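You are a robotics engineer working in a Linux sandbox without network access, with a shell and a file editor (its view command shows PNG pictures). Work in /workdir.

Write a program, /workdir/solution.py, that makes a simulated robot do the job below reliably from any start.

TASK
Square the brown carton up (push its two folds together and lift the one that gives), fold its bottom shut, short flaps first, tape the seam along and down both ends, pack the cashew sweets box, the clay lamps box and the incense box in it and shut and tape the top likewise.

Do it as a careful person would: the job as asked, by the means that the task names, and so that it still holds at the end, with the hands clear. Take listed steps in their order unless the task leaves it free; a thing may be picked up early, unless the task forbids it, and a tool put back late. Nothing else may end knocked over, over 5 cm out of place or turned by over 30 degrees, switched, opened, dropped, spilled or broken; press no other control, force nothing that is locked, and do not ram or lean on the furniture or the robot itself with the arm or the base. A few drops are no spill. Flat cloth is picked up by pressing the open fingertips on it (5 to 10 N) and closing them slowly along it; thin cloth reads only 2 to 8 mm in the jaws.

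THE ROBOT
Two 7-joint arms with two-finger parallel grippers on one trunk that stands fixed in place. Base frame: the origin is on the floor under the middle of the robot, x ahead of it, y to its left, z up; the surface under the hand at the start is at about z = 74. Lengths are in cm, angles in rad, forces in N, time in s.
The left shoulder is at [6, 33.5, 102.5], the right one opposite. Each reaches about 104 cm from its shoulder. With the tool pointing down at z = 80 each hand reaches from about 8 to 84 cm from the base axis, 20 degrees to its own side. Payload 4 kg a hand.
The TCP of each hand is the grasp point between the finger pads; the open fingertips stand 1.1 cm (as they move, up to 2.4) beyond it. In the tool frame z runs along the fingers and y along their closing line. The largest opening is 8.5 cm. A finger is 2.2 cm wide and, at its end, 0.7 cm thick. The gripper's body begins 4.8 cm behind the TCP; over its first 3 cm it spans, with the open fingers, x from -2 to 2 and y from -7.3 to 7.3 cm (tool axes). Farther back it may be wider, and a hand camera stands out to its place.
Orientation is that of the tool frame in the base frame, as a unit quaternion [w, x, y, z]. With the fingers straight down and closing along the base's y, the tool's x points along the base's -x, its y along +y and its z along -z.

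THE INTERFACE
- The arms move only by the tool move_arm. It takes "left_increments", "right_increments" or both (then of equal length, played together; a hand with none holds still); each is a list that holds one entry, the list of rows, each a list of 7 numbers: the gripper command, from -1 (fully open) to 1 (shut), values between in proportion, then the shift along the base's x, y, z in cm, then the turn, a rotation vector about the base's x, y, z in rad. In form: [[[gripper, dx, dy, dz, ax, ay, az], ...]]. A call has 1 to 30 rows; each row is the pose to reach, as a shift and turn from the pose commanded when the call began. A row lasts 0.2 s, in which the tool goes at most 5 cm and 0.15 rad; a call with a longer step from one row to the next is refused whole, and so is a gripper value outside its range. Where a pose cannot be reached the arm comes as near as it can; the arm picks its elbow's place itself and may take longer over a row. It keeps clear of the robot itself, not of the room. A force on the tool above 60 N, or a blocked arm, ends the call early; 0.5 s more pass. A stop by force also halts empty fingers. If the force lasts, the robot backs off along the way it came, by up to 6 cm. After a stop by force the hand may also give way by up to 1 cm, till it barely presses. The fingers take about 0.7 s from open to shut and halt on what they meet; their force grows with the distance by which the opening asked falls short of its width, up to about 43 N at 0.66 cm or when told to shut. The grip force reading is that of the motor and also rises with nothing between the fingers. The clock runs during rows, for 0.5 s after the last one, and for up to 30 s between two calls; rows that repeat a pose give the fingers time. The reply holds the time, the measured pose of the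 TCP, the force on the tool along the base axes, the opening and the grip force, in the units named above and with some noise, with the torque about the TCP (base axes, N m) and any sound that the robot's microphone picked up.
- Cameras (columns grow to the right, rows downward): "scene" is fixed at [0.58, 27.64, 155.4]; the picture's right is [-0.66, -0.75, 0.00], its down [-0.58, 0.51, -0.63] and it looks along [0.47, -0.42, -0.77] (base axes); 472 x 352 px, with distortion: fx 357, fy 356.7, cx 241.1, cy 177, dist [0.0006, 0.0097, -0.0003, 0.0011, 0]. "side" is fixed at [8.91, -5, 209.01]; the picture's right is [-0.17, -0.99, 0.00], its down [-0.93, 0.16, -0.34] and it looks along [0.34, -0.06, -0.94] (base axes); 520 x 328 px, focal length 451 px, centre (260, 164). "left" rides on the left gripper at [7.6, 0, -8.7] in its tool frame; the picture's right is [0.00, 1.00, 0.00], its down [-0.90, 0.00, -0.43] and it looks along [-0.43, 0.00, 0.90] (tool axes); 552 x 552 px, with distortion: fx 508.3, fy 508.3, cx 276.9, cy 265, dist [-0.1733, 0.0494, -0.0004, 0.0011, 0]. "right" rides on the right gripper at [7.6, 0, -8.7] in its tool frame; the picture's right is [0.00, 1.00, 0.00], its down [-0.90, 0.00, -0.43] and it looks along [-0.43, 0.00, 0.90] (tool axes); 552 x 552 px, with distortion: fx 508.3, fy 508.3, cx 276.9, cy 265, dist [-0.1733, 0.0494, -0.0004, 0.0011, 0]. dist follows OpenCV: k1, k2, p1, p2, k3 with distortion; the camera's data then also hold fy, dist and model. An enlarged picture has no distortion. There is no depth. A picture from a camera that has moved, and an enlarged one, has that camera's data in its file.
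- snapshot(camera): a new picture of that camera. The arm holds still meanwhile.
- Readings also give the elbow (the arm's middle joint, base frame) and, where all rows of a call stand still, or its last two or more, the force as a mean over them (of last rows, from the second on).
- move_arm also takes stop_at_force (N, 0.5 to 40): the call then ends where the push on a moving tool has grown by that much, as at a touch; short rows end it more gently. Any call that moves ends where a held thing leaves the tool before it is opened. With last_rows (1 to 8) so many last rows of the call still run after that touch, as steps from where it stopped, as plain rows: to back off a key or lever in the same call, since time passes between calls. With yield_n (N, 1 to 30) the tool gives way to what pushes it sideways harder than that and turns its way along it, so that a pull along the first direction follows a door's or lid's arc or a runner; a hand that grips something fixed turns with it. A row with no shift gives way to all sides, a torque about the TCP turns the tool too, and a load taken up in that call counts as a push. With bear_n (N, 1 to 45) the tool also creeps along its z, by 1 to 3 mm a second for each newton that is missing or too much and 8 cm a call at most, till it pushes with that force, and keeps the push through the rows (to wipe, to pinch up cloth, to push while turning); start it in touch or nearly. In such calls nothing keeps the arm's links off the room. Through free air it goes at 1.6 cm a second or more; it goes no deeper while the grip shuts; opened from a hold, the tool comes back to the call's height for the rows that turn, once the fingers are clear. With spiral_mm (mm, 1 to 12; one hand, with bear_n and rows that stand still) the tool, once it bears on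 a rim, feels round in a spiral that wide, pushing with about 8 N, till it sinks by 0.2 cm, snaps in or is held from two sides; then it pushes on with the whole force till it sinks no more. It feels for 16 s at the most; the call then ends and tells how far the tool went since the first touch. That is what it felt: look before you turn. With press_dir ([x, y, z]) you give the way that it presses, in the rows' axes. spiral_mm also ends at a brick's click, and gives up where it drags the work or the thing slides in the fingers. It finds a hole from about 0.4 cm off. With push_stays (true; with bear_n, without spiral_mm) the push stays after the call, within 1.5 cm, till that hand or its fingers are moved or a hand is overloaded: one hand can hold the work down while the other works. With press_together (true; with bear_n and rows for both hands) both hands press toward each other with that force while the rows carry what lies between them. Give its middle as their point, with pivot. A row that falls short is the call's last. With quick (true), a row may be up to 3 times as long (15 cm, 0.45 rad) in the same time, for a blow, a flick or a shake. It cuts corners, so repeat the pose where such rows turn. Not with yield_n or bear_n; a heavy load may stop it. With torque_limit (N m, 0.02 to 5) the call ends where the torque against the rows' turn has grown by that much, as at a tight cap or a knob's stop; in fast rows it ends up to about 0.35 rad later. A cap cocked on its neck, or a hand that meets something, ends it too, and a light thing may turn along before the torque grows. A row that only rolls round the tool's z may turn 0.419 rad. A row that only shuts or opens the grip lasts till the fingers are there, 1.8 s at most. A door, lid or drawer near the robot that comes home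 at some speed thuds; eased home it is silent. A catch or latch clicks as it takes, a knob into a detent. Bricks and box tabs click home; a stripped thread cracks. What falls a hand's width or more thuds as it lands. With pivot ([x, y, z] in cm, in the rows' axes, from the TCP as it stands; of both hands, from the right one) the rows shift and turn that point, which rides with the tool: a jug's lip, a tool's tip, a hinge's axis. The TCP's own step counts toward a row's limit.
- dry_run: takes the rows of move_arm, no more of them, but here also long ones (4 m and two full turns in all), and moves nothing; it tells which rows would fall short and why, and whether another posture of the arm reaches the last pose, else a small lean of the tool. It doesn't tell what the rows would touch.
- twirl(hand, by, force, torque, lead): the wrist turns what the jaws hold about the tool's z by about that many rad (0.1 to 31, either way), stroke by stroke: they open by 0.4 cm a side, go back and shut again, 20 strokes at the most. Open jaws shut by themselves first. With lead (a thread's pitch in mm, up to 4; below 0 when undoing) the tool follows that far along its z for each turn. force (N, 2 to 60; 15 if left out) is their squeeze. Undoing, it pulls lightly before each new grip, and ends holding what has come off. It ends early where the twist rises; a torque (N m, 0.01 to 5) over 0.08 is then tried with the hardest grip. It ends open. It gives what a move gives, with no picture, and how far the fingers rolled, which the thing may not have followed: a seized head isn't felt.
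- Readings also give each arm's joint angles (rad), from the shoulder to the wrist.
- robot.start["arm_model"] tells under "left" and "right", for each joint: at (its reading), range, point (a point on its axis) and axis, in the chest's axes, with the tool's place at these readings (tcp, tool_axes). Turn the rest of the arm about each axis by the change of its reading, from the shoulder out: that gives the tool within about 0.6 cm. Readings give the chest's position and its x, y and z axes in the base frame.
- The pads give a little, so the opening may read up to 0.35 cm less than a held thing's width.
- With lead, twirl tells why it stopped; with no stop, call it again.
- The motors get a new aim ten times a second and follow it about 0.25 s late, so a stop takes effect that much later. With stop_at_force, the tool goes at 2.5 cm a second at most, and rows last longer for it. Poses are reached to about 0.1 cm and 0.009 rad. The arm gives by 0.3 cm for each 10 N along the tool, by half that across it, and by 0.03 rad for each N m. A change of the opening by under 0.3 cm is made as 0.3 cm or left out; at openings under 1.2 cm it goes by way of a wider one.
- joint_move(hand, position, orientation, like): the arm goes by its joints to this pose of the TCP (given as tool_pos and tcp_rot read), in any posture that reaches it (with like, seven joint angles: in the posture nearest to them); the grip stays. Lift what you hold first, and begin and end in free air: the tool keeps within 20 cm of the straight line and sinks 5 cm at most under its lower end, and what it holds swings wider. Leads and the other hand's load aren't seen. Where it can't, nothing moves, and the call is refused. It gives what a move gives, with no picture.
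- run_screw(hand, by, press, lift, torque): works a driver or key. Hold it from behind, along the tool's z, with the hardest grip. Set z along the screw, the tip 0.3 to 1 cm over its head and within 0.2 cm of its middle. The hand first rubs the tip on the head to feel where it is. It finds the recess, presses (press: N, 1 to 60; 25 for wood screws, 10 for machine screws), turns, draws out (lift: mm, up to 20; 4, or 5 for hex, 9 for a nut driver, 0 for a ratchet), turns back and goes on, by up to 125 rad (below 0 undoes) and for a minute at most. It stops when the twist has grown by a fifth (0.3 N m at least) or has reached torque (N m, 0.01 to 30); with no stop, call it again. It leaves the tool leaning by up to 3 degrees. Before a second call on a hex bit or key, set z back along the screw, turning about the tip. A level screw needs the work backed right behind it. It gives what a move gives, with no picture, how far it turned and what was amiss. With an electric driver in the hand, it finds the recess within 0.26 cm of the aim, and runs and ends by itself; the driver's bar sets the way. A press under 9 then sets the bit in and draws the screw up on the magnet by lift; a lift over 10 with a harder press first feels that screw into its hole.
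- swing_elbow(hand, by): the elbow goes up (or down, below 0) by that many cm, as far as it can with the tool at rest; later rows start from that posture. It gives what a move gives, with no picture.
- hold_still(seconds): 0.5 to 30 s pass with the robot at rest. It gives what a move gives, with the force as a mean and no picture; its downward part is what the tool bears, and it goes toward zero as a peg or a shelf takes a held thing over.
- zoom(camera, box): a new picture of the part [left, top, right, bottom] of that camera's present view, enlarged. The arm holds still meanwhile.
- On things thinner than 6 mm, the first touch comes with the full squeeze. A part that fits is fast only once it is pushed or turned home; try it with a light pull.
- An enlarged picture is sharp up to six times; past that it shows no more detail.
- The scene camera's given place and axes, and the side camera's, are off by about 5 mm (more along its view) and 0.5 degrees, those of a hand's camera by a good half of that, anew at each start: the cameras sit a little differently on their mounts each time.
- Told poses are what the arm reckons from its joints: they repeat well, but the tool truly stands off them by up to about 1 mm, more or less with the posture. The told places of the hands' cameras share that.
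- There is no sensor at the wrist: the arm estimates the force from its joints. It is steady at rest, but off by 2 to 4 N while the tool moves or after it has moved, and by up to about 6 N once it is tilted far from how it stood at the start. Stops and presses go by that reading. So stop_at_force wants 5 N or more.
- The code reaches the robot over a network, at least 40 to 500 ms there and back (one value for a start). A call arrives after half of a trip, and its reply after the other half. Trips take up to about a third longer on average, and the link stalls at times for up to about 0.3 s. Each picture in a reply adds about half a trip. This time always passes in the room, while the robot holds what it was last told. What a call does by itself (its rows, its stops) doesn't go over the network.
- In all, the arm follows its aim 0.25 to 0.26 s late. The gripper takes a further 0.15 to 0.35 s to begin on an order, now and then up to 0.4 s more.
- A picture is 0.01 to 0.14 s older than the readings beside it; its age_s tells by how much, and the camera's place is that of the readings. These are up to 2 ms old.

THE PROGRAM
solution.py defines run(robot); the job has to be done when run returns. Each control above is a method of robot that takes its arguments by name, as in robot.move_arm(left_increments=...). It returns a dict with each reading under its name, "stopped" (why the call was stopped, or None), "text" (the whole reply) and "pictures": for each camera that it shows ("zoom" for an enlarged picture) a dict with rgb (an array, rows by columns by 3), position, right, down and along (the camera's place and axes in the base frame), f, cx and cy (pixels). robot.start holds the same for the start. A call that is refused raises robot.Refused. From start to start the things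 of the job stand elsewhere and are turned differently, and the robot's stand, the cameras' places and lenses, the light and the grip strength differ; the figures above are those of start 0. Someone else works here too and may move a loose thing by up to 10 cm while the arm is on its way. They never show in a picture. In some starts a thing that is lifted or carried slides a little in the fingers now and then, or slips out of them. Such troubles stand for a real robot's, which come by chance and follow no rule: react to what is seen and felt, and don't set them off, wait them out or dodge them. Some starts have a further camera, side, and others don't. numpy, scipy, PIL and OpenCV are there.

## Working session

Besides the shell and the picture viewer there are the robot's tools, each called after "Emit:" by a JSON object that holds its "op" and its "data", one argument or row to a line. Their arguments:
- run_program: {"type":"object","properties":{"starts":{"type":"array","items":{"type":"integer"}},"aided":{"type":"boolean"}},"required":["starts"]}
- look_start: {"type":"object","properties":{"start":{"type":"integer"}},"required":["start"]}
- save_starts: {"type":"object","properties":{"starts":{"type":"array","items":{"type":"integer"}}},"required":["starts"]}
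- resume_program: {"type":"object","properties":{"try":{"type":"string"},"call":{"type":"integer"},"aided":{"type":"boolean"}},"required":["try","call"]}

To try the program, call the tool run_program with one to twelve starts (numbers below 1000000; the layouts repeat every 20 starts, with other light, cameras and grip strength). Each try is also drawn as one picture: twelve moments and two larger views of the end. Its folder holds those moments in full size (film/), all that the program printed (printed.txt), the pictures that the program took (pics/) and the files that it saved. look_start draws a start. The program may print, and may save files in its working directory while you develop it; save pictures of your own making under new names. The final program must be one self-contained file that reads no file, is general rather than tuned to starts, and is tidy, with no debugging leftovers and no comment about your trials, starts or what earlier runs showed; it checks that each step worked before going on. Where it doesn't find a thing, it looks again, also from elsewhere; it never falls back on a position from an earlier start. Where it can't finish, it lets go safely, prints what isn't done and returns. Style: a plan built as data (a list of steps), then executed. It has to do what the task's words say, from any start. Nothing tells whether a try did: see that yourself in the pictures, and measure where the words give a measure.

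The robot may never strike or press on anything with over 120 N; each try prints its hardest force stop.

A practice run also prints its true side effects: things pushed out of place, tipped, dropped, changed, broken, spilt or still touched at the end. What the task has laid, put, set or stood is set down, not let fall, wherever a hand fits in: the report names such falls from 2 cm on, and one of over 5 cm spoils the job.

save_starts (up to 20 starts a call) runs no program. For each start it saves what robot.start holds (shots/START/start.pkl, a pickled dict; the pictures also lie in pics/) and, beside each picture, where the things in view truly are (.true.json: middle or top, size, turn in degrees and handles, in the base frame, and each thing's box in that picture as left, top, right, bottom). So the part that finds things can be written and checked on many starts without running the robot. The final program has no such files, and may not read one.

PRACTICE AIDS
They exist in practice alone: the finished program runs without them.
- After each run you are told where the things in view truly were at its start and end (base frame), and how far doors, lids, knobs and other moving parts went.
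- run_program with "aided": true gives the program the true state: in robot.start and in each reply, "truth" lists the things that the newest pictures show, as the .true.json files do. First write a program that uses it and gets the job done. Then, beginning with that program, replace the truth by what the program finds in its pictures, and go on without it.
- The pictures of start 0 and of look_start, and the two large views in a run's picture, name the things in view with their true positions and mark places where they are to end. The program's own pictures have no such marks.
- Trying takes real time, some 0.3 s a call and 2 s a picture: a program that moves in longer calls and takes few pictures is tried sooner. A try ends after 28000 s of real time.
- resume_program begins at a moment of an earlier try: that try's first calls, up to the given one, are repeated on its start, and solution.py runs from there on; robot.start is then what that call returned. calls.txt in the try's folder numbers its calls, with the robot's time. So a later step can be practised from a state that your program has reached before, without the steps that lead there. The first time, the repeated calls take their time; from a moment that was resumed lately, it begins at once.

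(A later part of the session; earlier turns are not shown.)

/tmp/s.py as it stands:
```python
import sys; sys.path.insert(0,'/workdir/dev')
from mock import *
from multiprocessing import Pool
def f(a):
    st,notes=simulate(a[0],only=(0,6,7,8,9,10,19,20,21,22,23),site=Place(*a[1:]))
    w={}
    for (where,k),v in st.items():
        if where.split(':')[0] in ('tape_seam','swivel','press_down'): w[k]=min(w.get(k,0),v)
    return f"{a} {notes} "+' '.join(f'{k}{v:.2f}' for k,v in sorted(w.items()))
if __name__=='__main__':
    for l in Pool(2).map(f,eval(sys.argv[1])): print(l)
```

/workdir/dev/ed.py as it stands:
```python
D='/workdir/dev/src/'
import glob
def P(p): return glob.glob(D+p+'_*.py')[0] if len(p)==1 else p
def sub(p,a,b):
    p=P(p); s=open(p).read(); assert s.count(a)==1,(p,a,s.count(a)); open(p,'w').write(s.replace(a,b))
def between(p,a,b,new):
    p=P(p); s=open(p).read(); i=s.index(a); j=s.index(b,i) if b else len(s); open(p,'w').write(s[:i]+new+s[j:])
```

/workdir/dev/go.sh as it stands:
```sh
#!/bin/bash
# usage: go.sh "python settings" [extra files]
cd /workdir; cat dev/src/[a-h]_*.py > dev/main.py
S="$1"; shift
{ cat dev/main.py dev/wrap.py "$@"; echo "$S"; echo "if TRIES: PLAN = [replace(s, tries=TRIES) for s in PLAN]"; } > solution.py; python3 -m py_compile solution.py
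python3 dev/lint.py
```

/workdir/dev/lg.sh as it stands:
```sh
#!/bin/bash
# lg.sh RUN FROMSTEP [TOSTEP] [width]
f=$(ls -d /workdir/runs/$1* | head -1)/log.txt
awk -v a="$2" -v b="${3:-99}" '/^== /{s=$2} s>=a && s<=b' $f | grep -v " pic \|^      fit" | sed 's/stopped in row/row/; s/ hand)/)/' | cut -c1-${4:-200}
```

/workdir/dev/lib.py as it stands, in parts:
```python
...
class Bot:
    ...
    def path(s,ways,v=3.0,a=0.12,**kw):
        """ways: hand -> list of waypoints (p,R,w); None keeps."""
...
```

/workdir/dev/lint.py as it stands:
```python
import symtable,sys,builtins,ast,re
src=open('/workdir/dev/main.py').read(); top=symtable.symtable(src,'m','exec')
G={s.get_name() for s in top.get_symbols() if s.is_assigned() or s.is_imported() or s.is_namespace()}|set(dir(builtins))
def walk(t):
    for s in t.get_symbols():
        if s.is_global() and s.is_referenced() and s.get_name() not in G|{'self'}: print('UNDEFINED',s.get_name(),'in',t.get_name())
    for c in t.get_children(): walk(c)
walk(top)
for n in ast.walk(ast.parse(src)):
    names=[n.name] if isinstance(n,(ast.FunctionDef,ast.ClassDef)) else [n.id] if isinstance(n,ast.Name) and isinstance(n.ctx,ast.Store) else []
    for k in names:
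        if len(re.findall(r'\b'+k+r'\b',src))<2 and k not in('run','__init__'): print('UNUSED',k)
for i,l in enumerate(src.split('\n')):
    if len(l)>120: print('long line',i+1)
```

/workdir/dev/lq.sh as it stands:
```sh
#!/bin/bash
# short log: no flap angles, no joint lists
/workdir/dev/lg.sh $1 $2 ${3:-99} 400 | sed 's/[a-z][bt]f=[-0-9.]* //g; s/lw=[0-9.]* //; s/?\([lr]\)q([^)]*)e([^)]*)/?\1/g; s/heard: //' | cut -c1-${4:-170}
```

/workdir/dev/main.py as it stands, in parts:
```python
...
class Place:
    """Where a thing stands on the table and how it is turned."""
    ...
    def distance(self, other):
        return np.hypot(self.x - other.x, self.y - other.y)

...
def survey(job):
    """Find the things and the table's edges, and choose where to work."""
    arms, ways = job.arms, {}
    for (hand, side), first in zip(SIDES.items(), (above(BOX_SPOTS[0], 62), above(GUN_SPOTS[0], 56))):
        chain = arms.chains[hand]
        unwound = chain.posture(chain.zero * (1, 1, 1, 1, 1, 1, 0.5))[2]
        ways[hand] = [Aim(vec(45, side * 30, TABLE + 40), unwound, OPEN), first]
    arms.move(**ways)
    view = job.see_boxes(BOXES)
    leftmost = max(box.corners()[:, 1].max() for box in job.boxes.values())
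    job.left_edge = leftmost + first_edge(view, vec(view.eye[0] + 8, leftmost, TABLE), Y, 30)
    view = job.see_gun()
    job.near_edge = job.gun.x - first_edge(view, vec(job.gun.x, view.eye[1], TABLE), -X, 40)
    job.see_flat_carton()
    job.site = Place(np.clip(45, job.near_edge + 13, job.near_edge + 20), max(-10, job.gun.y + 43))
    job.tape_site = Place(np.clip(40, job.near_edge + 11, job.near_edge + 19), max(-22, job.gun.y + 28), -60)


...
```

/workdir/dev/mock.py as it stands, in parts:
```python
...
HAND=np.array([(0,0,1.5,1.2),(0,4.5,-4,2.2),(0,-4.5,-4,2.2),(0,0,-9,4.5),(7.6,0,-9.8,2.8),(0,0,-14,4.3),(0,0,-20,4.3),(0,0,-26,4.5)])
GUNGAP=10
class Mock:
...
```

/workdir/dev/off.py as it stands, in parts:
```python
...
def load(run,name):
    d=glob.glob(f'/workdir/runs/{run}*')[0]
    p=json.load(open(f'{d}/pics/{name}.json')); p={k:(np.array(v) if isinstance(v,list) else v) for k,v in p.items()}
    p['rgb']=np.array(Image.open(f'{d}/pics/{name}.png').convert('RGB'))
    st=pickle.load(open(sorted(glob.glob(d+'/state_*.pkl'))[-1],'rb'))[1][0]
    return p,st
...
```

```bash
cd /workdir/dev && python3 /tmp/s.py "[(5,x,y,t) for x in (42,46,49) for y in (-18,-21) for t in (-50,-54,-58)]"; python3 mock.py 5 | grep -i "gun\b\|gun-"; grep -n "" main.py | sed -n '1276,1302p'; python3 -c "
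import pickle,numpy as np
m=pickle.load(open('/workdir/shots/5/start.pkl','rb'))['arm_model']['right']; print(np.round(m['point'],1))"
```

```text
(5, 42, -18, -50) 273s sw6 gun8.2  Rj6-0.06 arms-1.60 gun-1.21
(5, 42, -18, -54) 276s sw7 gun6.6  Lflip-0.05 Rj6-0.02 arms-0.00 gun-2.55
(5, 42, -18, -58) 277s sw7 gun5.0  Lflip-0.08 gun-3.68
(5, 42, -21, -50) 278s sw8 gun9.4  Rj6-0.11 arms-3.42 gun-0.26
(5, 42, -21, -54) 278s sw8 gun7.7  Lflip-0.02 Rj6-0.07 arms-1.85 gun-1.78
(5, 42, -21, -58) 281s sw9 gun6.1  Lflip-0.05 Rj6-0.03 arms-0.29 gun-3.21
(5, 46, -18, -50) 274s sw7 gun10.9  Lflip-0.03 Rj6-0.09 arms-1.85
(5, 46, -18, -54) 278s sw8 gun9.6  Lflip-0.07 Rj6-0.05 arms-0.24 gun-0.41
(5, 46, -18, -58) 279s sw9 gun8.4  Rj6-0.00 gun-0.23
(5, 46, -21, -50) 277s sw8 gun11.7  Rj6-0.14 arms-3.78
(5, 46, -21, -54) 281s sw10 gun10.3  Lflip-0.02 Rj6-0.09 arms-2.14
(5, 46, -21, -58) 284s sw12 gun8.9  Rj6-0.05 arms-0.51 gun-0.10
(5, 49, -18, -50) 277s sw8 gun13.0  Lflip-0.02 Rj6-0.12 arms-1.70
(5, 49, -18, -54) 280s sw10 gun11.9  Rj6-0.07 arms-0.00
(5, 49, -18, -58) 282s sw10 gun10.9  Rj6-0.02
(5, 49, -21, -50) 280s sw10 gun13.5  Lfar-0.01 Lflip-0.03 Rj6-0.17 arms-3.17
(5, 49, -21, -54) 284s sw12 gun12.3  Lflip-0.04 Rj6-0.11 arms-1.48
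(5, 49, -21, -58) 282s sw10 gun11.2  Rj6-0.06
tape_seam:1292 gun-5.97@5x1
1276:    arms.move(right=[rolling(job, vec(14, 2, top + 4), 30), rolling(job, vec(0, wall + 2.5, top + 3), 25),
1277:                     rolling(job, vec(0, wall + 2.5, low), UP_TILT)])
1278:    if not holds_gun(job):
1279:        raise Trouble("the tape gun has turned in the fingers")
1280:    first, _ = roll(SLOW, UP_TILT, (wall - 0.8, low))
1281:    _, level = roll(CREEP, UP_TILT, (first - wall_press, low), (first - wall_press, over - top_press - 0.2),
1282:                    (first - 3, over - top_press)) - (0, top_press)
1283:    roll(CREEP, UP_TILT, (first - 3, level), (3.5, level))
1284:
1285:    arms.shift(SLOW, left=2.5 * Z)
1286:    arms.move(left=[carton.aim(vec(-5, -9, top + 4), rot(Y, -12) @ DOWN, 6.5),
1287:                    near_flap.shifted(carton.axes @ vec(-2, -5, 4)), near_flap.shifted(2 * Z)])
1288:    press_down(job, near_flap, 26)
1289:
1290:    second = first - 2 * wall
1291:    along = sweep(3.5, second + 1.2, 0.35)
1292:    roll(2 * CREEP, np.interp(-along, [-3.5, 10], [UP_TILT, DOWN_TILT]), *[(y, level) for y in along])
1293:    second, _ = roll(CREEP, DOWN_TILT, (second - 0.6, level), (second - 0.6, top - 1.4), (second + 1.0, top - 1.4))
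1294:    roll(CREEP, DOWN_TILT, (second + wall_press, top - 1.1), (second + wall_press, low))
1295:    snaps = arms.sounds.count("snap")
1296:    for tilt in sweep(DOWN_TILT - 4, 24, 4):
1297:        if arms.sounds.count("snap") == snaps:
1298:            roll(SLOW, tilt, (second + 0.5, low + 0.4))
1299:    roll(STEADY, 40, (second - 4, low + 1), (second - 4, top))
1300:    arms.shift(SLOW, left=2.5 * Z)
1301:    arms.move(left=[near_flap.shifted(12 * Z)], right=[gun_ready(job)])
1302:
[[  6.  -33.  -12.8]
 [  5.7 -33.4   0. ]
 [ 15.8 -40.7  17. ]
 [ 25.9 -46.9  34.4]
 [ 40.6 -32.2  33.1]
 [ 48.3 -25.   32.2]
 [ 48.3 -25.   15.5]]
```

```bash
cd /workdir/dev && python3 - <<'E'
import sys; sys.path.insert(0,'/workdir/dev')
from ed import *
sub('d','Place(np.clip(40, job.near_edge + 11, job.near_edge + 19), max(-22, job.gun.y + 28), -60)','Place(np.clip(47, job.near_edge + 11, job.near_edge + 25), max(-18, job.gun.y + 28), -55)')
sub('f','''job.carton.distance(job.tape_site) < 3 \\
        and abs(job.carton.turn - job.tape_site.turn) < 8''','''job.carton.distance(job.tape_site) < 2.5 \\
        and abs(job.carton.turn - job.tape_site.turn) < 5''')
E
./go.sh ""; grep -B5 -A6 "put_box.*held thing" ../runs/042_start5/log.txt | grep -v "fit \| pic " | cut -c1-210; grep "HELD\|MOVED\|OFF" ../runs/042_start{5,19,3}/log.txt | cut -d/ -f3- | sed 's/\/log.txt: *//'; ./lq.sh 042_start5 2 6 | grep -E "seen|==|\?|elbow|travel:481" | cut -c1-150
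```

```text
   seen see_hold True (-2.1,0.0,2.9) 0.0
26 40s take_box:828 L(48.0,14.8,76.9)F(-1,-2,0)w4.1 | lw=2
   HELD ib (2.7,0.5,4.7) 0
27 43s put_box:848 L(58.8,21.1,79.9)F(2,-2,0)w3.7 | lw=2 ! stopped in row 10 (left hand): the held thing left the tool
28 46s back_off:1384 L(58.7,21.1,104.0)F(2,-0,0)w3.7 R(49.4,-37.8,119.9)F(1,-0,-1)w8.5 | 
29 50s travel:484 L(48.8,16.0,124.9)F(2,-0,-1)w8.5 | 
   seen find_box cashew sweets box True (43.6,27.6,-0.4)(13.0, 5.6, 3.4) err(-0.19,-0.41,-0.4)
042_start5HELD csb (1.9,-0.0,0.3) 0
042_start5HELD ib (2.7,0.5,4.7) 0
042_start5HELD clb (2.2,0.0,1.2) 0
042_start5HELD rtg (3.6,-1.7,3.8) 0
042_start5HELD rtg (5.8,-1.7,4.0) 78
042_start19HELD clb (2.3,0.0,1.1) 0
042_start19HELD csb (2.1,0.0,0.4) 0
042_start19HELD ib (2.3,-0.0,1.6) 0
042_start19HELD rtg (3.2,-1.7,3.6) 1
042_start19HELD rtg (3.3,-2.1,3.8) 88
042_start19HELD rtg (3.2,-2.9,3.5) 78
042_start19HELD rtg (3.1,-3.3,3.3) 72
042_start19HELD rtg (3.2,-3.7,2.9) 66
042_start19HELD rtg (4.8,-1.6,0.9) 52
042_start3HELD csb (2.4,-0.3,4.8) 0
042_start3MOVED csb (30.8,21.2,75.7) (33.3,26.0,75.7) 52.0 0
042_start3HELD csb (1.8,0.0,0.4) 0
042_start3HELD clb (2.0,0.0,1.3) 0
042_start3HELD ib (2.1,0.0,1.6) 0
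042_start3HELD rtg (3.0,-1.8,3.6) 1
042_start3HELD rtg (3.3,-1.5,3.5) 91
== 2 lay the flat carton straight
   seen see_flat_carton (37.7,-25.5,-19.6) err(-0.29,-0.17,-0.6)
   seen see_flat_carton (38.3,-18.4,-0.8) err(-0.05,-0.12,0.2)
== 3 square the carton up
64 111s elbow:524 L(38.9,5.4,76.3)F(-1,4,-2)w0.0 R(38.0,-31.0,90.3)F(1,-6,6)w0.0 | C(38.5,-8.4,74.2)-91,0 e(35,28,133)
66 116s elbow:524 L(39.4,5.8,76.1)F(-3,1,-2)w0.0 R(38.2,-18.4,92.8)F(-1,2,10)w0.0 | C(38.5,-8.8,74.6)-91,2 e(41,32,126)
70 131s elbow:524 R(38.3,-10.6,88.6)F(0,1,1)w0.0 | C(38.4,-9.0,74.2)-91,0 e(22,-26,141)
   seen find_carton True (38.1,-8.7,-0.7) skew -0.2 folds (4,-0,-1,-2)
== 4 stand it bottom up
76 140s elbow:524 L(48.9,5.7,118.8)F(-1,-0,-1)w8.5 | C(38.4,-9.0,74.2)-91,0 e(16,25,143)
77 145s tumble:1059 L(38.0,8.0,84.0)F(-3,-0,-1)w4.0 R(37.5,-25.5,84.0)F(2,-1,-2)w4.0 | C(38.4,-9.0,74.2)-91,0 ?r
78 146s clamp:1039 L(38.1,6.1,84.0)F(-2,12,0)w4.1 R(37.7,-23.5,84.0)F(-0,-13,1)w4.0 | C(38.5,-8.9,74.2)-91,0 ?r
   seen find_carton True (38.0,-10.2,0.5) skew 0.5 folds (-2,-2,-1,-2)
== 5 fold the bottom flaps, short ones first
89 172s fold_flaps:1117 L(36.4,-10.3,94.0)F(0,3,16)w8.5 R(46.8,-21.0,98.7)F(1,-0,-2)w4.0 | C(29.8,-11.0,87.6)-86,90 ?r
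90 173s fold_flaps:1118 L(36.2,-10.4,93.9)F(-2,4,17)w8.5 R(46.9,-21.1,98.7)F(4,-2,-1)w0.6 | C(29.5,-11.0,87.6)-86,90 ?r
91 178s fold_flaps:1119 R(41.3,-21.3,95.2)F(3,-2,1)w0.5 | C(28.9,-11.1,87.6)-86,90 ?r ! row 17 (right): the held thing left the tool
92 179s fold_flaps:1119 R(41.2,-21.3,95.0)F(3,-3,3)w0.3 | C(28.9,-11.1,87.6)-86,90 ?r
93 180s fold_flaps:1120 L(34.9,-10.2,98.8)F(1,0,-1)w8.5 | C(28.8,-11.0,87.6)-86,90 ?r
94 185s fold_flaps:1121 L(26.5,-11.0,101.1)F(-1,0,-1)w0.0 | C(28.8,-11.0,87.6)-86,90 ?r
95 187s fold_flaps:1122 L(31.3,-10.8,100.8)F(-2,2,2)w0.0 | C(30.6,-9.8,87.6)-94,90 ?r ! row 7 (right): the held thing left the tool
96 189s fold_flaps:1122 L(35.8,-11.2,95.9)F(-4,-0,6)w0.0 | C(30.9,-9.7,87.6)-95,90 ?r
97 190s press_down:1078 L(35.9,-11.2,95.5)F(-4,1,7)w0.0 | C(30.9,-9.7,87.6)-95,90 ?r
98 191s press_down:1083 L(35.9,-11.2,95.5)F(-5,2,12)w0.0 | C(31.0,-9.7,87.6)-95,90 ?r
99 194s fold_flaps:1124 L(36.0,-11.2,95.4)F(-3,1,12)w0.0 R(42.1,-26.9,99.1)F(2,-1,-3)w1.9 | C(31.1,-9.7,87.6)-95,90 ?r
   seen find_carton True (39.1,-10.1,-3.3) skew 0.7 folds (80,81,47,51)
== 6 turn the bottom seam to the tape gun
110 220s elbow:524 L(31.2,-11.2,90.9)F(-6,11,-2)w6.0 R(44.3,-27.0,91.2)F(6,-9,-0)w6.0 | C(32.1,-12.5,88.3)-139,89 e(19,18,140)
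   seen find_carton True (37.1,-22.1,-62.9) skew -0.0 folds (77,76,47,48)
```

```bash
cd /workdir/dev && sed -i 's/^GUNGAP=10/GUNGAP=8/' mock.py && python3 mock.py; ./lg.sh 042_start5 5 5 220 | sed 's/?[lr]q([^)]*)e([^)]*)//; s/lw=[0-9.]* //; s/[a-z]tf=[-0-9.]* //g' | head -15
```

```text
carton_views:630 LJM-1.00@5x3 RJM-1.00@12x1
see_boxes:698 LJM-1.00@2x1
survey:732 Rj7-0.10@2x1 Lj7-0.10@17x3
set_down:839 Rj7-0.14@2x5
put_box:852 Lflip-0.11@2x1
tumble:1060 Rj6-0.09@19x3
tumble:1063 Rj6-0.05@5x6
fold_flaps:1115 arms-0.04@15x20
swivel:1147 Rj135-0.27@12x1
grasp_gun:1200 Rj7-0.36@12x6 Rnear-0.01@12x1
grasp_gun:1201 Rj7-0.30@14x9
return_gun:1236 Rj7-0.53@12x11 Rnear-0.01@12x1
return_gun:1239 Rflip-0.47@12x1
tape_seam:1276 Rj6-0.02@16x8
tape_seam:1286 Lflip-0.05@14x3
tape_seam:1292 gun-0.12@19x1
tape_seam:1293 gun-0.04@5x1
tape_seam:1300 Lflip-0.06@14x3
== 5 fold the bottom flaps, short ones first
86 164s fold_flaps:1111 L(36.3,0.0,99.3)F(0,0,1)w8.5 R(38.1,-26.6,99.8)F(1,-1,-1)w0.0 | C(29.7,-9.7,87.6)-90,90
87 168s fold_flaps:1114 L(36.3,-10.1,94.3)F(-0,4,7)w8.5 R(38.2,-18.1,94.4)F(-0,-2,5)w0.0 | bbf=-1.4 lbf=86.3 rbf=98.7 C(29.8,-10.9,87.6)-86,90
88 169s fold_flaps:1116 L(36.4,-10.2,93.9)F(-0,5,17)w8.5 | bbf=-1.4 lbf=88.8 rbf=99.4 C(29.8,-10.9,87.6)-86,90
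89 172s fold_flaps:1117 L(36.4,-10.3,94.0)F(0,3,16)w8.5 R(46.8,-21.0,98.7)F(1,-0,-2)w4.0 | bbf=-1.4 lbf=89 rbf=88.4 C(29.8,-11.0,87.6)-86,90 
90 173s fold_flaps:1118 L(36.2,-10.4,93.9)F(-2,4,17)w8.5 R(46.9,-21.1,98.7)F(4,-2,-1)w0.6 | bbf=5.2 fbf=1.7 lbf=89.3 rbf=88.6 C(29.5,-11.0,87.6)-86,90 
91 178s fold_flaps:1119 R(41.3,-21.3,95.2)F(3,-2,1)w0.5 | bbf=65.9 fbf=5.3 lbf=89.2 rbf=87.7 C(28.9,-11.1,87.6)-86,90  ! row 17 (right): the held thing left
92 179s fold_flaps:1119 R(41.2,-21.3,95.0)F(3,-3,3)w0.3 | bbf=68.2 fbf=5.3 lbf=89.2 rbf=87.7 C(28.9,-11.1,87.6)-86,90 
93 180s fold_flaps:1120 L(34.9,-10.2,98.8)F(1,0,-1)w8.5 | bbf=68.1 lbf=89.2 rbf=87.6 C(28.8,-11.0,87.6)-86,90 
94 185s fold_flaps:1121 L(26.5,-11.0,101.1)F(-1,0,-1)w0.0 | bbf=68 lbf=89.2 rbf=87.6 C(28.8,-11.0,87.6)-86,90 
95 187s fold_flaps:1122 L(31.3,-10.8,100.8)F(-2,2,2)w0.0 | bbf=68.6 fbf=18 lbf=89.2 rbf=88.2 C(30.6,-9.8,87.6)-94,90  ! row 7 (right): the held thing left t
96 189s fold_flaps:1122 L(35.8,-11.2,95.9)F(-4,-0,6)w0.0 | bbf=69.1 fbf=84.8 lbf=89.2 rbf=89.6 C(30.9,-9.7,87.6)-95,90 
97 190s press_down:1078 L(35.9,-11.2,95.5)F(-4,1,7)w0.0 | bbf=69.1 fbf=90 lbf=89.7 rbf=89.7 C(30.9,-9.7,87.6)-95,90 
98 191s press_down:1083 L(35.9,-11.2,95.5)F(-5,2,12)w0.0 | bbf=69.1 fbf=90 lbf=89.7 rbf=89.7 C(31.0,-9.7,87.6)-95,90 
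99 194s fold_flaps:1124 L(36.0,-11.2,95.4)F(-3,1,12)w0.0 R(42.1,-26.9,99.1)F(2,-1,-3)w1.9 | bbf=39.5 fbf=90 lbf=89.8 rbf=89.8 C(31.1,-9.7,87.6)-95,90 
```

Emit:
{"op": "run_program", "data": {
  "starts": [12,19,5,2],
  "aided": true
}}

```text
start 12: the program ran to its end; ended at 658 s after 332 calls; force stops 0; side effects: none; picture: runs/043_start12/film.png
truly, at the start (base frame, cm): cashew sweets box middle [50.5, 36.5, 75.7], turned 152.0 degrees; brown carton inside top [40.6, -2.8, 82.8], turned -71.0 degrees; clay lamps box middle [44.7, 22.1, 75.9], turned 115.0 degrees; incense box middle [64.7, 21.0, 75.2], turned -79.0 degrees; brown carton back wall middle [50.4, -17.5, 75.2], turned to 178.0 degrees (shut 90.0, open 0.0); brown carton back top flap middle [59.2, -14.4, 75.2], turned to 0.0 degrees (shut 90.0, open 0.0); brown carton back bottom flap middle [41.5, -20.5, 75.2], turned to 0.0 degrees (shut 90.0, open 0.0); brown carton front top flap middle [53.7, 1.7, 74.2], turned to 0.0 degrees (shut 90.0, open 0.0); brown carton left wall middle [43.7, 1.9, 74.9], turned to 2.0 degrees (shut 90.0, open 0.0); brown carton left top flap middle [52.2, 4.9, 74.9], turned to 0.0 degrees (shut 90.0, open 0.0); brown carton front bottom flap middle [36.0, -4.4, 74.2], turned to 0.0 degrees (shut 90.0, open 0.0); brown carton left bottom flap middle [35.2, -1.0, 74.9], turned to 0.0 degrees (shut 90.0, open 0.0); carton leaflet middle [82.5, -14.6, 87.3], turned -75.0 degrees; red tape gun middle [48.9, -45.6, 76.9], turned 10.0 degrees
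truly, at the end (base frame, cm): brown carton middle [53.9, -2.6, 79.2], turned -90.0 degrees; cashew sweets box middle [45.3, -11.2, 76.4], turned 180.0 degrees; brown carton inside top [45.2, -2.6, 74.8], turned -90.0 degrees; clay lamps box middle [64.8, 41.2, 75.9], turned 90.0 degrees; incense box middle [69.1, 27.7, 75.2], turned -1.0 degrees; brown carton right top flap middle [45.2, -14.8, 88.2], turned to -0.0 degrees (shut 90.0, open 0.0); brown carton left top flap middle [45.3, 9.6, 88.2], turned to 0.0 degrees (shut 90.0, open 0.0); brown carton front top flap middle [53.9, -2.6, 88.6], turned to 0.6 degrees (shut 90.0, open 0.0); brown carton back top flap middle [36.6, -2.6, 88.6], turned to 0.8 degrees (shut 90.0, open 0.0); brown carton right wall middle [45.2, -14.8, 79.2], turned to 89.7 degrees (shut 90.0, open 0.0); red tape gun middle [49.2, -45.5, 76.9], turned 10.0 degrees
truly, parts that move: brown carton back wall turns from 90 (shut) to 0 (open) degrees: 178 at the start, 45.8 to 178 on the way, 90.3 at the end; brown carton back top flap turns from 90 (shut) to 0 (open) degrees: 0 at the start, 0 to 1.9 on the way, 0.8 at the end; brown carton back bottom flap turns from 90 (shut) to 0 (open) degrees: 0 at the start, -1.4 to 90.3 on the way, 90.1 at the end; brown carton front top flap turns from 90 (shut) to 0 (open) degrees: 0 at the start, -1 to 2.2 on the way, 0.6 at the end; brown carton left wall turns from 90 (shut) to 0 (open) degrees: 2 at the start, 2 to 134.2 on the way, 89.7 at the end; brown carton left top flap turns from 90 (shut) to 0 (open) degrees: 0 at the start, 0 to 0 on the way, 0 at the end; brown carton front bottom flap turns from 90 (shut) to 0 (open) degrees: 0 at the start, -0.2 to 90.3 on the way, 90.1 at the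 end; brown carton left bottom flap turns from 90 (shut) to 0 (open) degrees: 0 at the start, 0 to 90 on the way, 89.9 at the end
slide it aside: the fingers do not go down beside the cashew sweets box
pack the clay lamps box: the clay lamps box has turned in the fingers
pack the clay lamps box: the clay lamps box has turned in the fingers
pack the clay lamps box: the clay lamps box has turned in the fingers
pack the clay lamps box: the clay lamps box has turned in the fingers
pack the clay lamps box: the clay lamps box has turned in the fingers
FAILED step 16 pack the clay lamps box at call 332, 657.9 s

start 19: the program ran to its end; ended at 364 s after 185 calls; force stops 0; side effects: none; picture: runs/043_start19/film.png
truly, at the start (base frame, cm): brown carton middle [39.3, -16.3, 74.2], turned -118.0 degrees; cashew sweets box middle [25.4, 13.4, 75.7], turned -33.0 degrees; brown carton inside top [35.3, -14.2, 82.8], turned -118.0 degrees; clay lamps box middle [37.4, 17.6, 75.9], turned -96.0 degrees; incense box middle [50.4, 8.5, 75.2], turned -42.0 degrees; brown carton back top flap middle [39.4, -35.7, 75.2], turned to 0.0 degrees (shut 90.0, open 0.0); carton leaflet middle [70.9, -24.7, 87.3], turned -95.0 degrees; brown carton right top flap middle [37.4, -38.6, 74.5], turned to -0.0 degrees (shut 90.0, open 0.0); brown carton front top flap middle [47.5, -20.8, 74.2], turned to 0.0 degrees (shut 90.0, open 0.0); brown carton left top flap middle [48.8, -17.5, 74.9], turned to 0.0 degrees (shut 90.0, open 0.0); brown carton back wall middle [31.1, -31.2, 75.2], turned to 178.0 degrees (shut 90.0, open 0.0); brown carton right wall middle [29.5, -34.3, 74.5], turned to 2.0 degrees (shut 90.0, open 0.0); red tape gun middle [38.9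, -55.6, 76.9], turned 10.0 degrees; brown carton left wall middle [40.9, -13.2, 74.9], turned to 2.0 degrees (shut 90.0, open 0.0); brown carton back bottom flap middle [22.9, -26.7, 75.2], turned to 0.0 degrees (shut 90.0, open 0.0); brown carton right bottom flap middle [21.6, -30.0, 74.5], turned to -0.0 degrees (shut 90.0, open 0.0)
truly, at the end (base frame, cm): brown carton middle [29.6, -9.6, 87.6], turned -91.0 degrees; cashew sweets box middle [44.0, 32.6, 75.7], turned 0.0 degrees; brown carton inside top [38.3, -9.8, 92.1], turned -91.0 degrees; clay lamps box middle [42.6, 22.0, 75.9], turned 0.0 degrees; incense box middle [59.0, 18.8, 75.2], turned -90.0 degrees; brown carton left bottom flap middle [38.4, -1.9, 92.3], turned to 89.9 degrees (shut 90.0, open 0.0); brown carton right bottom flap middle [38.2, -17.7, 92.3], turned to 89.9 degrees (shut 90.0, open 0.0); brown carton back bottom flap middle [42.7, -9.9, 92.7], turned to 90.2 degrees (shut 90.0, open 0.0); brown carton left wall middle [38.5, 2.4, 87.6], turned to 89.8 degrees (shut 90.0, open 0.0); brown carton right wall middle [38.2, -22.0, 87.6], turned to 89.8 degrees (shut 90.0, open 0.0); brown carton front bottom flap middle [34.0, -9.7, 92.7], turned to 90.2 degrees (shut 90.0, open 0.0); brown carton back wall middle [47.0, -9.9, 87.6], turned to 90.2 degrees (shut 90.0, open 0.0); brown carton left top flap middle [38.5, 2.4, 78.7], turned to 0.0 degrees (shut 90.0, open 0.0); brown carton right top flap middle [38.1, -22.0, 78.7], turned to -0.0 degrees (shut 90.0, open 0.0); carton leaflet middle [70.9, -24.7, 87.3], turned -95.0 degrees; brown carton back top flap middle [47.0, -9.9, 78.3], turned to 0.4 degrees (shut 90.0, open 0.0)
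truly, parts that move: brown carton back top flap turns from 90 (shut) to 0 (open) degrees: 0 at the start, 0 to 2.9 on the way, 0.4 at the end; brown carton right top flap turns from 90 (shut) to 0 (open) degrees: -0 at the start, -0 to -0 on the way, -0 at the end; brown carton front top flap turns from 90 (shut) to 0 (open) degrees: 0 at the start, -2.1 to 7.6 on the way, 0.5 at the end; brown carton left top flap turns from 90 (shut) to 0 (open) degrees: 0 at the start, 0 to 0 on the way, 0 at the end; brown carton back wall turns from 90 (shut) to 0 (open) degrees: 178 at the start, 45.6 to 178 on the way, 90.2 at the end; brown carton right wall turns from 90 (shut) to 0 (open) degrees: 2 at the start, 2 to 134.4 on the way, 89.8 at the end; brown carton left wall turns from 90 (shut) to 0 (open) degrees: 2 at the start, 2 to 134.4 on the way, 89.8 at the end; brown carton back bottom flap turns from 90 (shut) to 0 (open) degrees: 0 at the start, -1.5 to 90.3 on the way, 90.2 at the end
FAILED step 10 turn the taped bottom straight at call 185, 362.7 s

start 5: the program ran to its end; ended at 378 s after 190 calls; force stops 0; side effects: none; picture: runs/043_start5/film.png
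truly, at the start (base frame, cm): brown carton middle [40.8, -17.3, 74.2], turned -109.0 degrees; cashew sweets box middle [27.4, 13.7, 75.7], turned -60.0 degrees; brown carton inside top [36.6, -15.9, 82.8], turned -109.0 degrees; clay lamps box middle [37.4, 5.0, 75.9], turned -89.0 degrees; incense box middle [47.5, 12.6, 75.2], turned -105.0 degrees; brown carton front top flap middle [49.7, -20.4, 74.2], turned to 0.0 degrees (shut 90.0, open 0.0); brown carton left top flap middle [50.4, -17.0, 74.9], turned to 0.0 degrees (shut 90.0, open 0.0); carton leaflet middle [69.5, -20.3, 87.3], turned -107.0 degrees; brown carton back top flap middle [44.1, -36.5, 75.2], turned to 0.0 degrees (shut 90.0, open 0.0); brown carton left wall middle [42.0, -14.0, 74.9], turned to 2.0 degrees (shut 90.0, open 0.0); brown carton back wall middle [35.2, -33.4, 75.2], turned to 178.0 degrees (shut 90.0, open 0.0); brown carton left bottom flap middle [33.5, -11.1, 74.9], turned to 0.0 degrees (shut 90.0, open 0.0); brown carton right top flap middle [42.5, -39.7, 74.5], turned to -0.0 degrees (shut 90.0, open 0.0); brown carton right wall middle [34.0, -36.7, 74.5], turned to 2.0 degrees (shut 90.0, open 0.0); brown carton front bottom flap middle [31.9, -14.3, 74.2], turned to 0.0 degrees (shut 90.0, open 0.0); brown carton back bottom flap middle [26.3, -30.3, 75.2], turned to 0.0 degrees (shut 90.0, open 0.0)
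truly, at the end (base frame, cm): brown carton middle [29.3, -9.5, 87.6], turned -92.0 degrees; cashew sweets box middle [43.3, 28.0, 75.7], turned 0.0 degrees; brown carton inside top [37.9, -9.8, 92.1], turned -92.0 degrees; clay lamps box middle [67.4, 17.5, 75.9], turned -90.0 degrees; incense box middle [57.4, 18.1, 75.2], turned -91.0 degrees; brown carton left bottom flap middle [38.2, -2.0, 92.3], turned to 89.9 degrees (shut 90.0, open 0.0); brown carton right bottom flap middle [37.7, -17.7, 92.3], turned to 89.9 degrees (shut 90.0, open 0.0); brown carton back bottom flap middle [42.3, -10.0, 92.7], turned to 90.2 degrees (shut 90.0, open 0.0); brown carton left wall middle [38.4, 2.3, 87.6], turned to 89.7 degrees (shut 90.0, open 0.0); brown carton right wall middle [37.5, -22.0, 87.6], turned to 89.7 degrees (shut 90.0, open 0.0); brown carton front bottom flap middle [33.6, -9.6, 92.7], turned to 90.2 degrees (shut 90.0, open 0.0); brown carton back wall middle [46.6, -10.2, 87.6], turned to 90.3 degrees (shut 90.0, open 0.0); brown carton left top flap middle [38.4, 2.3, 78.7], turned to 0.0 degrees (shut 90.0, open 0.0); brown carton right top flap middle [37.5, -22.0, 78.7], turned to -0.0 degrees (shut 90.0, open 0.0); carton leaflet middle [69.5, -20.3, 87.3], turned -107.0 degrees; brown carton back top flap middle [46.6, -10.2, 78.3], turned to 0.5 degrees (shut 90.0, open 0.0)
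truly, parts that move: brown carton front top flap turns from 90 (shut) to 0 (open) degrees: 0 at the start, -1 to 6.4 on the way, 0.7 at the end; brown carton left top flap turns from 90 (shut) to 0 (open) degrees: 0 at the start, 0 to 0 on the way, 0 at the end; brown carton back top flap turns from 90 (shut) to 0 (open) degrees: 0 at the start, 0 to 2.6 on the way, 0.5 at the end; brown carton left wall turns from 90 (shut) to 0 (open) degrees: 2 at the start, 2 to 134.3 on the way, 89.7 at the end; brown carton back wall turns from 90 (shut) to 0 (open) degrees: 178 at the start, 45.7 to 178 on the way, 90.3 at the end; brown carton left bottom flap turns from 90 (shut) to 0 (open) degrees: 0 at the start, 0 to 90 on the way, 89.9 at the end; brown carton right top flap turns from 90 (shut) to 0 (open) degrees: -0 at the start, -0 to -0 on the way, -0 at the end; brown carton right wall turns from 90 (shut) to 0 (open) degrees: 2 at the start, 2 to 134.3 on the way, 89.7 at the end
clear the work site: the incense box slipped out of the fingers
FAILED step 10 turn the taped bottom straight at call 190, 377.2 s

start 2: the program ran to its end; ended at 260 s after 151 calls; force stops 0; side effects: none; picture: runs/043_start2/film.png
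truly, at the start (base frame, cm): brown carton middle [45.9, -14.9, 74.2], turned -92.0 degrees; cashew sweets box middle [41.8, 14.9, 75.7], turned -55.0 degrees; brown carton inside top [41.5, -14.7, 82.8], turned -92.0 degrees; clay lamps box middle [57.6, 9.3, 75.9], turned -94.0 degrees; incense box middle [73.8, 2.5, 75.2], turned -87.0 degrees; brown carton back top flap middle [54.8, -32.1, 75.2], turned to 0.0 degrees (shut 90.0, open 0.0); brown carton back wall middle [45.4, -31.8, 75.2], turned to 178.0 degrees (shut 90.0, open 0.0); brown carton back bottom flap middle [36.0, -31.6, 75.2], turned to 0.0 degrees (shut 90.0, open 0.0); red tape gun middle [53.9, -55.6, 76.9], turned 10.0 degrees; brown carton front top flap middle [55.3, -15.1, 74.2], turned to 0.0 degrees (shut 90.0, open 0.0); brown carton left top flap middle [55.0, -11.6, 74.9], turned to 0.0 degrees (shut 90.0, open 0.0); brown carton left wall middle [46.0, -11.3, 74.9], turned to 2.0 degrees (shut 90.0, open 0.0); brown carton front bottom flap middle [36.5, -14.6, 74.2], turned to 0.0 degrees (shut 90.0, open 0.0); brown carton left bottom flap middle [37.0, -11.1, 74.9], turned to 0.0 degrees (shut 90.0, open 0.0)
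truly, at the end (base frame, cm): brown carton middle [42.3, -10.6, 87.6], turned -147.0 degrees; cashew sweets box middle [42.3, 22.0, 75.7], turned 0.0 degrees; brown carton inside top [47.0, -17.9, 92.1], turned -147.0 degrees; clay lamps box middle [60.5, 22.0, 75.9], turned 0.0 degrees; incense box middle [69.4, 31.1, 75.2], turned 0.0 degrees; brown carton front bottom flap middle [44.1, -13.4, 95.5], turned to 49.6 degrees (shut 90.0, open 0.0); brown carton left bottom flap middle [53.6, -13.7, 92.5], turned to 87.2 degrees (shut 90.0, open 0.0); brown carton back bottom flap middle [50.0, -22.5, 95.6], turned to 48.4 degrees (shut 90.0, open 0.0); brown carton left wall middle [57.3, -11.3, 87.6], turned to 90.0 degrees (shut 90.0, open 0.0); brown carton right bottom flap middle [40.4, -22.2, 92.5], turned to 87.3 degrees (shut 90.0, open 0.0); brown carton back wall middle [51.7, -25.2, 87.6], turned to 90.0 degrees (shut 90.0, open 0.0); brown carton right wall middle [36.8, -24.5, 87.6], turned to 90.0 degrees (shut 90.0, open 0.0); brown carton left top flap middle [57.3, -11.3, 78.7], turned to -0.0 degrees (shut 90.0, open 0.0); brown carton front top flap middle [42.3, -10.6, 78.3], turned to 0.1 degrees (shut 90.0, open 0.0); brown carton back top flap middle [51.7, -25.2, 78.3], turned to 0.4 degrees (shut 90.0, open 0.0)
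truly, parts that move: brown carton back top flap turns from 90 (shut) to 0 (open) degrees: 0 at the start, 0 to 2.5 on the way, 0.4 at the end; brown carton back wall turns from 90 (shut) to 0 (open) degrees: 178 at the start, 45.9 to 178 on the way, 90 at the end; brown carton back bottom flap turns from 90 (shut) to 0 (open) degrees: 0 at the start, -1.4 to 90.3 on the way, 48.4 at the end; brown carton front top flap turns from 90 (shut) to 0 (open) degrees: 0 at the start, -0.5 to 6.9 on the way, 0.1 at the end; brown carton left top flap turns from 90 (shut) to 0 (open) degrees: 0 at the start, 0 to 0 on the way, -0 at the end; brown carton left wall turns from 90 (shut) to 0 (open) degrees: 2 at the start, 2 to 134.1 on the way, 90 at the end; brown carton front bottom flap turns from 90 (shut) to 0 (open) degrees: 0 at the start, -0.5 to 90.3 on the way, 49.6 at the end; brown carton left bottom flap turns from 90 (shut) to 0 (open) degrees: 0 at the start, 0 to 90 on the way, 87.2 at the end
take the tape gun for the bottom: the tape gun slipped out of the fingers
take the tape gun for the bottom: the tape gun is not to be seen
take the tape gun for the bottom: the tape gun is not to be seen
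FAILED step 7 take the tape gun for the bottom at call 151, 260.1 s
```

```bash
cd /workdir/dev && ./lg.sh 043_start2 7 7 240 | sed 's/[a-z][bt]f=[-0-9.]* //g; s/lw=[0-9.]* //; s/C([^)]*)[-0-9,]*//' | head -30; ls ../runs/043_start2/ | grep "fit_1[345]"; ls ../runs/043_start2/film; for r in 19 5; do ./lq.sh 043_start$r 10 10 | grep seen | head -2;  grep -A30 "== 10" ../runs/043_start$r/log.txt | grep "fit " | head -2; done
```

```text
== 7 take the tape gun for the bottom
120 224s travel:485 R(53.8,-56.4,100.8)F(-1,1,2)w8.5 | 
   seen find_gun True (53.9,-55.5,10.6) err(0.02,0.07,0.6)
122 226s grasp_gun:1200 R(49.2,-58.0,82.6)F(0,3,2)w5.5 |  ?rq(-1.6,1.0,-1.0,2.1,-0.5,-0.1,1.7)e(6,-68,126)
123 229s grasp_gun:1201 R(49.2,-58.1,77.1)F(0,2,2)w5.5 |  ?rq(-1.5,1.2,-0.9,2.1,-0.4,-0.2,1.7)e(6,-71,120)
124 231s grasp_gun:1203 R(49.2,-58.1,77.1)F(1,0,3)w2.2 |  ?rq(-1.5,1.2,-0.9,2.1,-0.4,-0.2,1.7)e(6,-71,120)
   seen see_hold True (-5.0,-1.7,3.3) 42.8
   HELD rtg (3.4,-1.7,3.8) 2
126 232s grasp_gun:1208 R(49.2,-58.0,79.2)F(1,1,-3)w2.2 |  ?rq(-1.5,1.1,-0.9,2.1,-0.4,-0.1,1.7)e(6,-70,123)
   HELD rtg (-7.9,10.2,15.6) 177
127 234s grasp_gun:1209 R(51.3,-57.3,94.3)F(1,2,2)w0.0 |  ! row 5 (right): the held thing left the tool
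128 235s back_off:1385 L(50.9,-2.6,117.7)F(-2,0,2)w8.5 R(51.3,-57.4,104.0)F(2,1,2)w0.0 | 
129 236s travel:485 R(54.0,-56.5,100.9)F(0,2,2)w8.4 | 
   seen find_gun False 
131 238s travel:485 R(44.8,-55.0,118.8)F(0,1,-1)w8.5 | 
   seen find_gun False 
133 240s travel:485 R(54.9,-62.0,118.9)F(2,1,2)w8.5 | 
   seen find_gun False 
135 241s travel:485 R(36.9,-62.0,118.9)F(1,1,0)w8.5 | 
   seen find_gun False 
137 244s travel:485 R(48.9,-42.1,118.9)F(0,1,1)w8.5 | 
   seen find_gun False 
139 246s back_off:1385 L(50.8,-2.6,117.8)F(-0,1,1)w8.5 R(48.9,-42.0,118.8)F(-0,-0,0)w8.5 | 
140 248s travel:485 R(54.0,-56.5,101.0)F(0,-0,0)w8.5 | 
   seen find_gun False 
142 251s travel:485 R(44.9,-55.1,118.8)F(1,-0,1)w8.5 | 
   seen find_gun False 
144 253s travel:485 R(54.8,-62.1,118.9)F(0,1,0)w8.5 | 
   seen find_gun False 
146 256s travel:485 R(36.9,-62.0,118.9)F(1,0,0)w8.5 | 
fit_130_tg0.jpg
fit_132_tg21.jpg
fit_134_tg0.jpg
fit_136_tg24.jpg
fit_138_tg25.jpg
fit_141_tg0.jpg
fit_143_tg19.jpg
fit_145_tg0.jpg
fit_147_tg22.jpg
fit_149_tg21.jpg
00_0s.png
01_20s.png
02_36s.png
03_55s.png
04_74s.png
05_92s.png
06_116s.png
07_140s.png
08_168s.png
09_199s.png
10_236s.png
11_260s.png
   seen find_carton True (38.0,-9.6,-1.0) skew -0.1 folds (81,82,85,85)
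   seen find_carton True (38.0,-9.9,-1.5) skew -0.1 folds (81,82,84,84)
      fit carton (38.0,-9.6,-1.0,-0.2,90.0,90.0,89.9,89.7) 0.88
      fit carton (38.0,-9.6,-1.0,-0.1,81.1,81.5,84.6,85.2) 0.93
   seen find_carton True (37.5,-9.8,-0.7) skew 0.7 folds (83,79,82,82)
   seen find_carton True (37.4,-9.9,-1.4) skew 0.7 folds (82,80,82,82)
      fit carton (37.5,-9.9,-0.8,0.6,90.0,90.0,89.5,89.6) 0.71
      fit carton (37.5,-9.8,-0.7,0.7,82.5,79.3,82.1,82.2) 0.83
```

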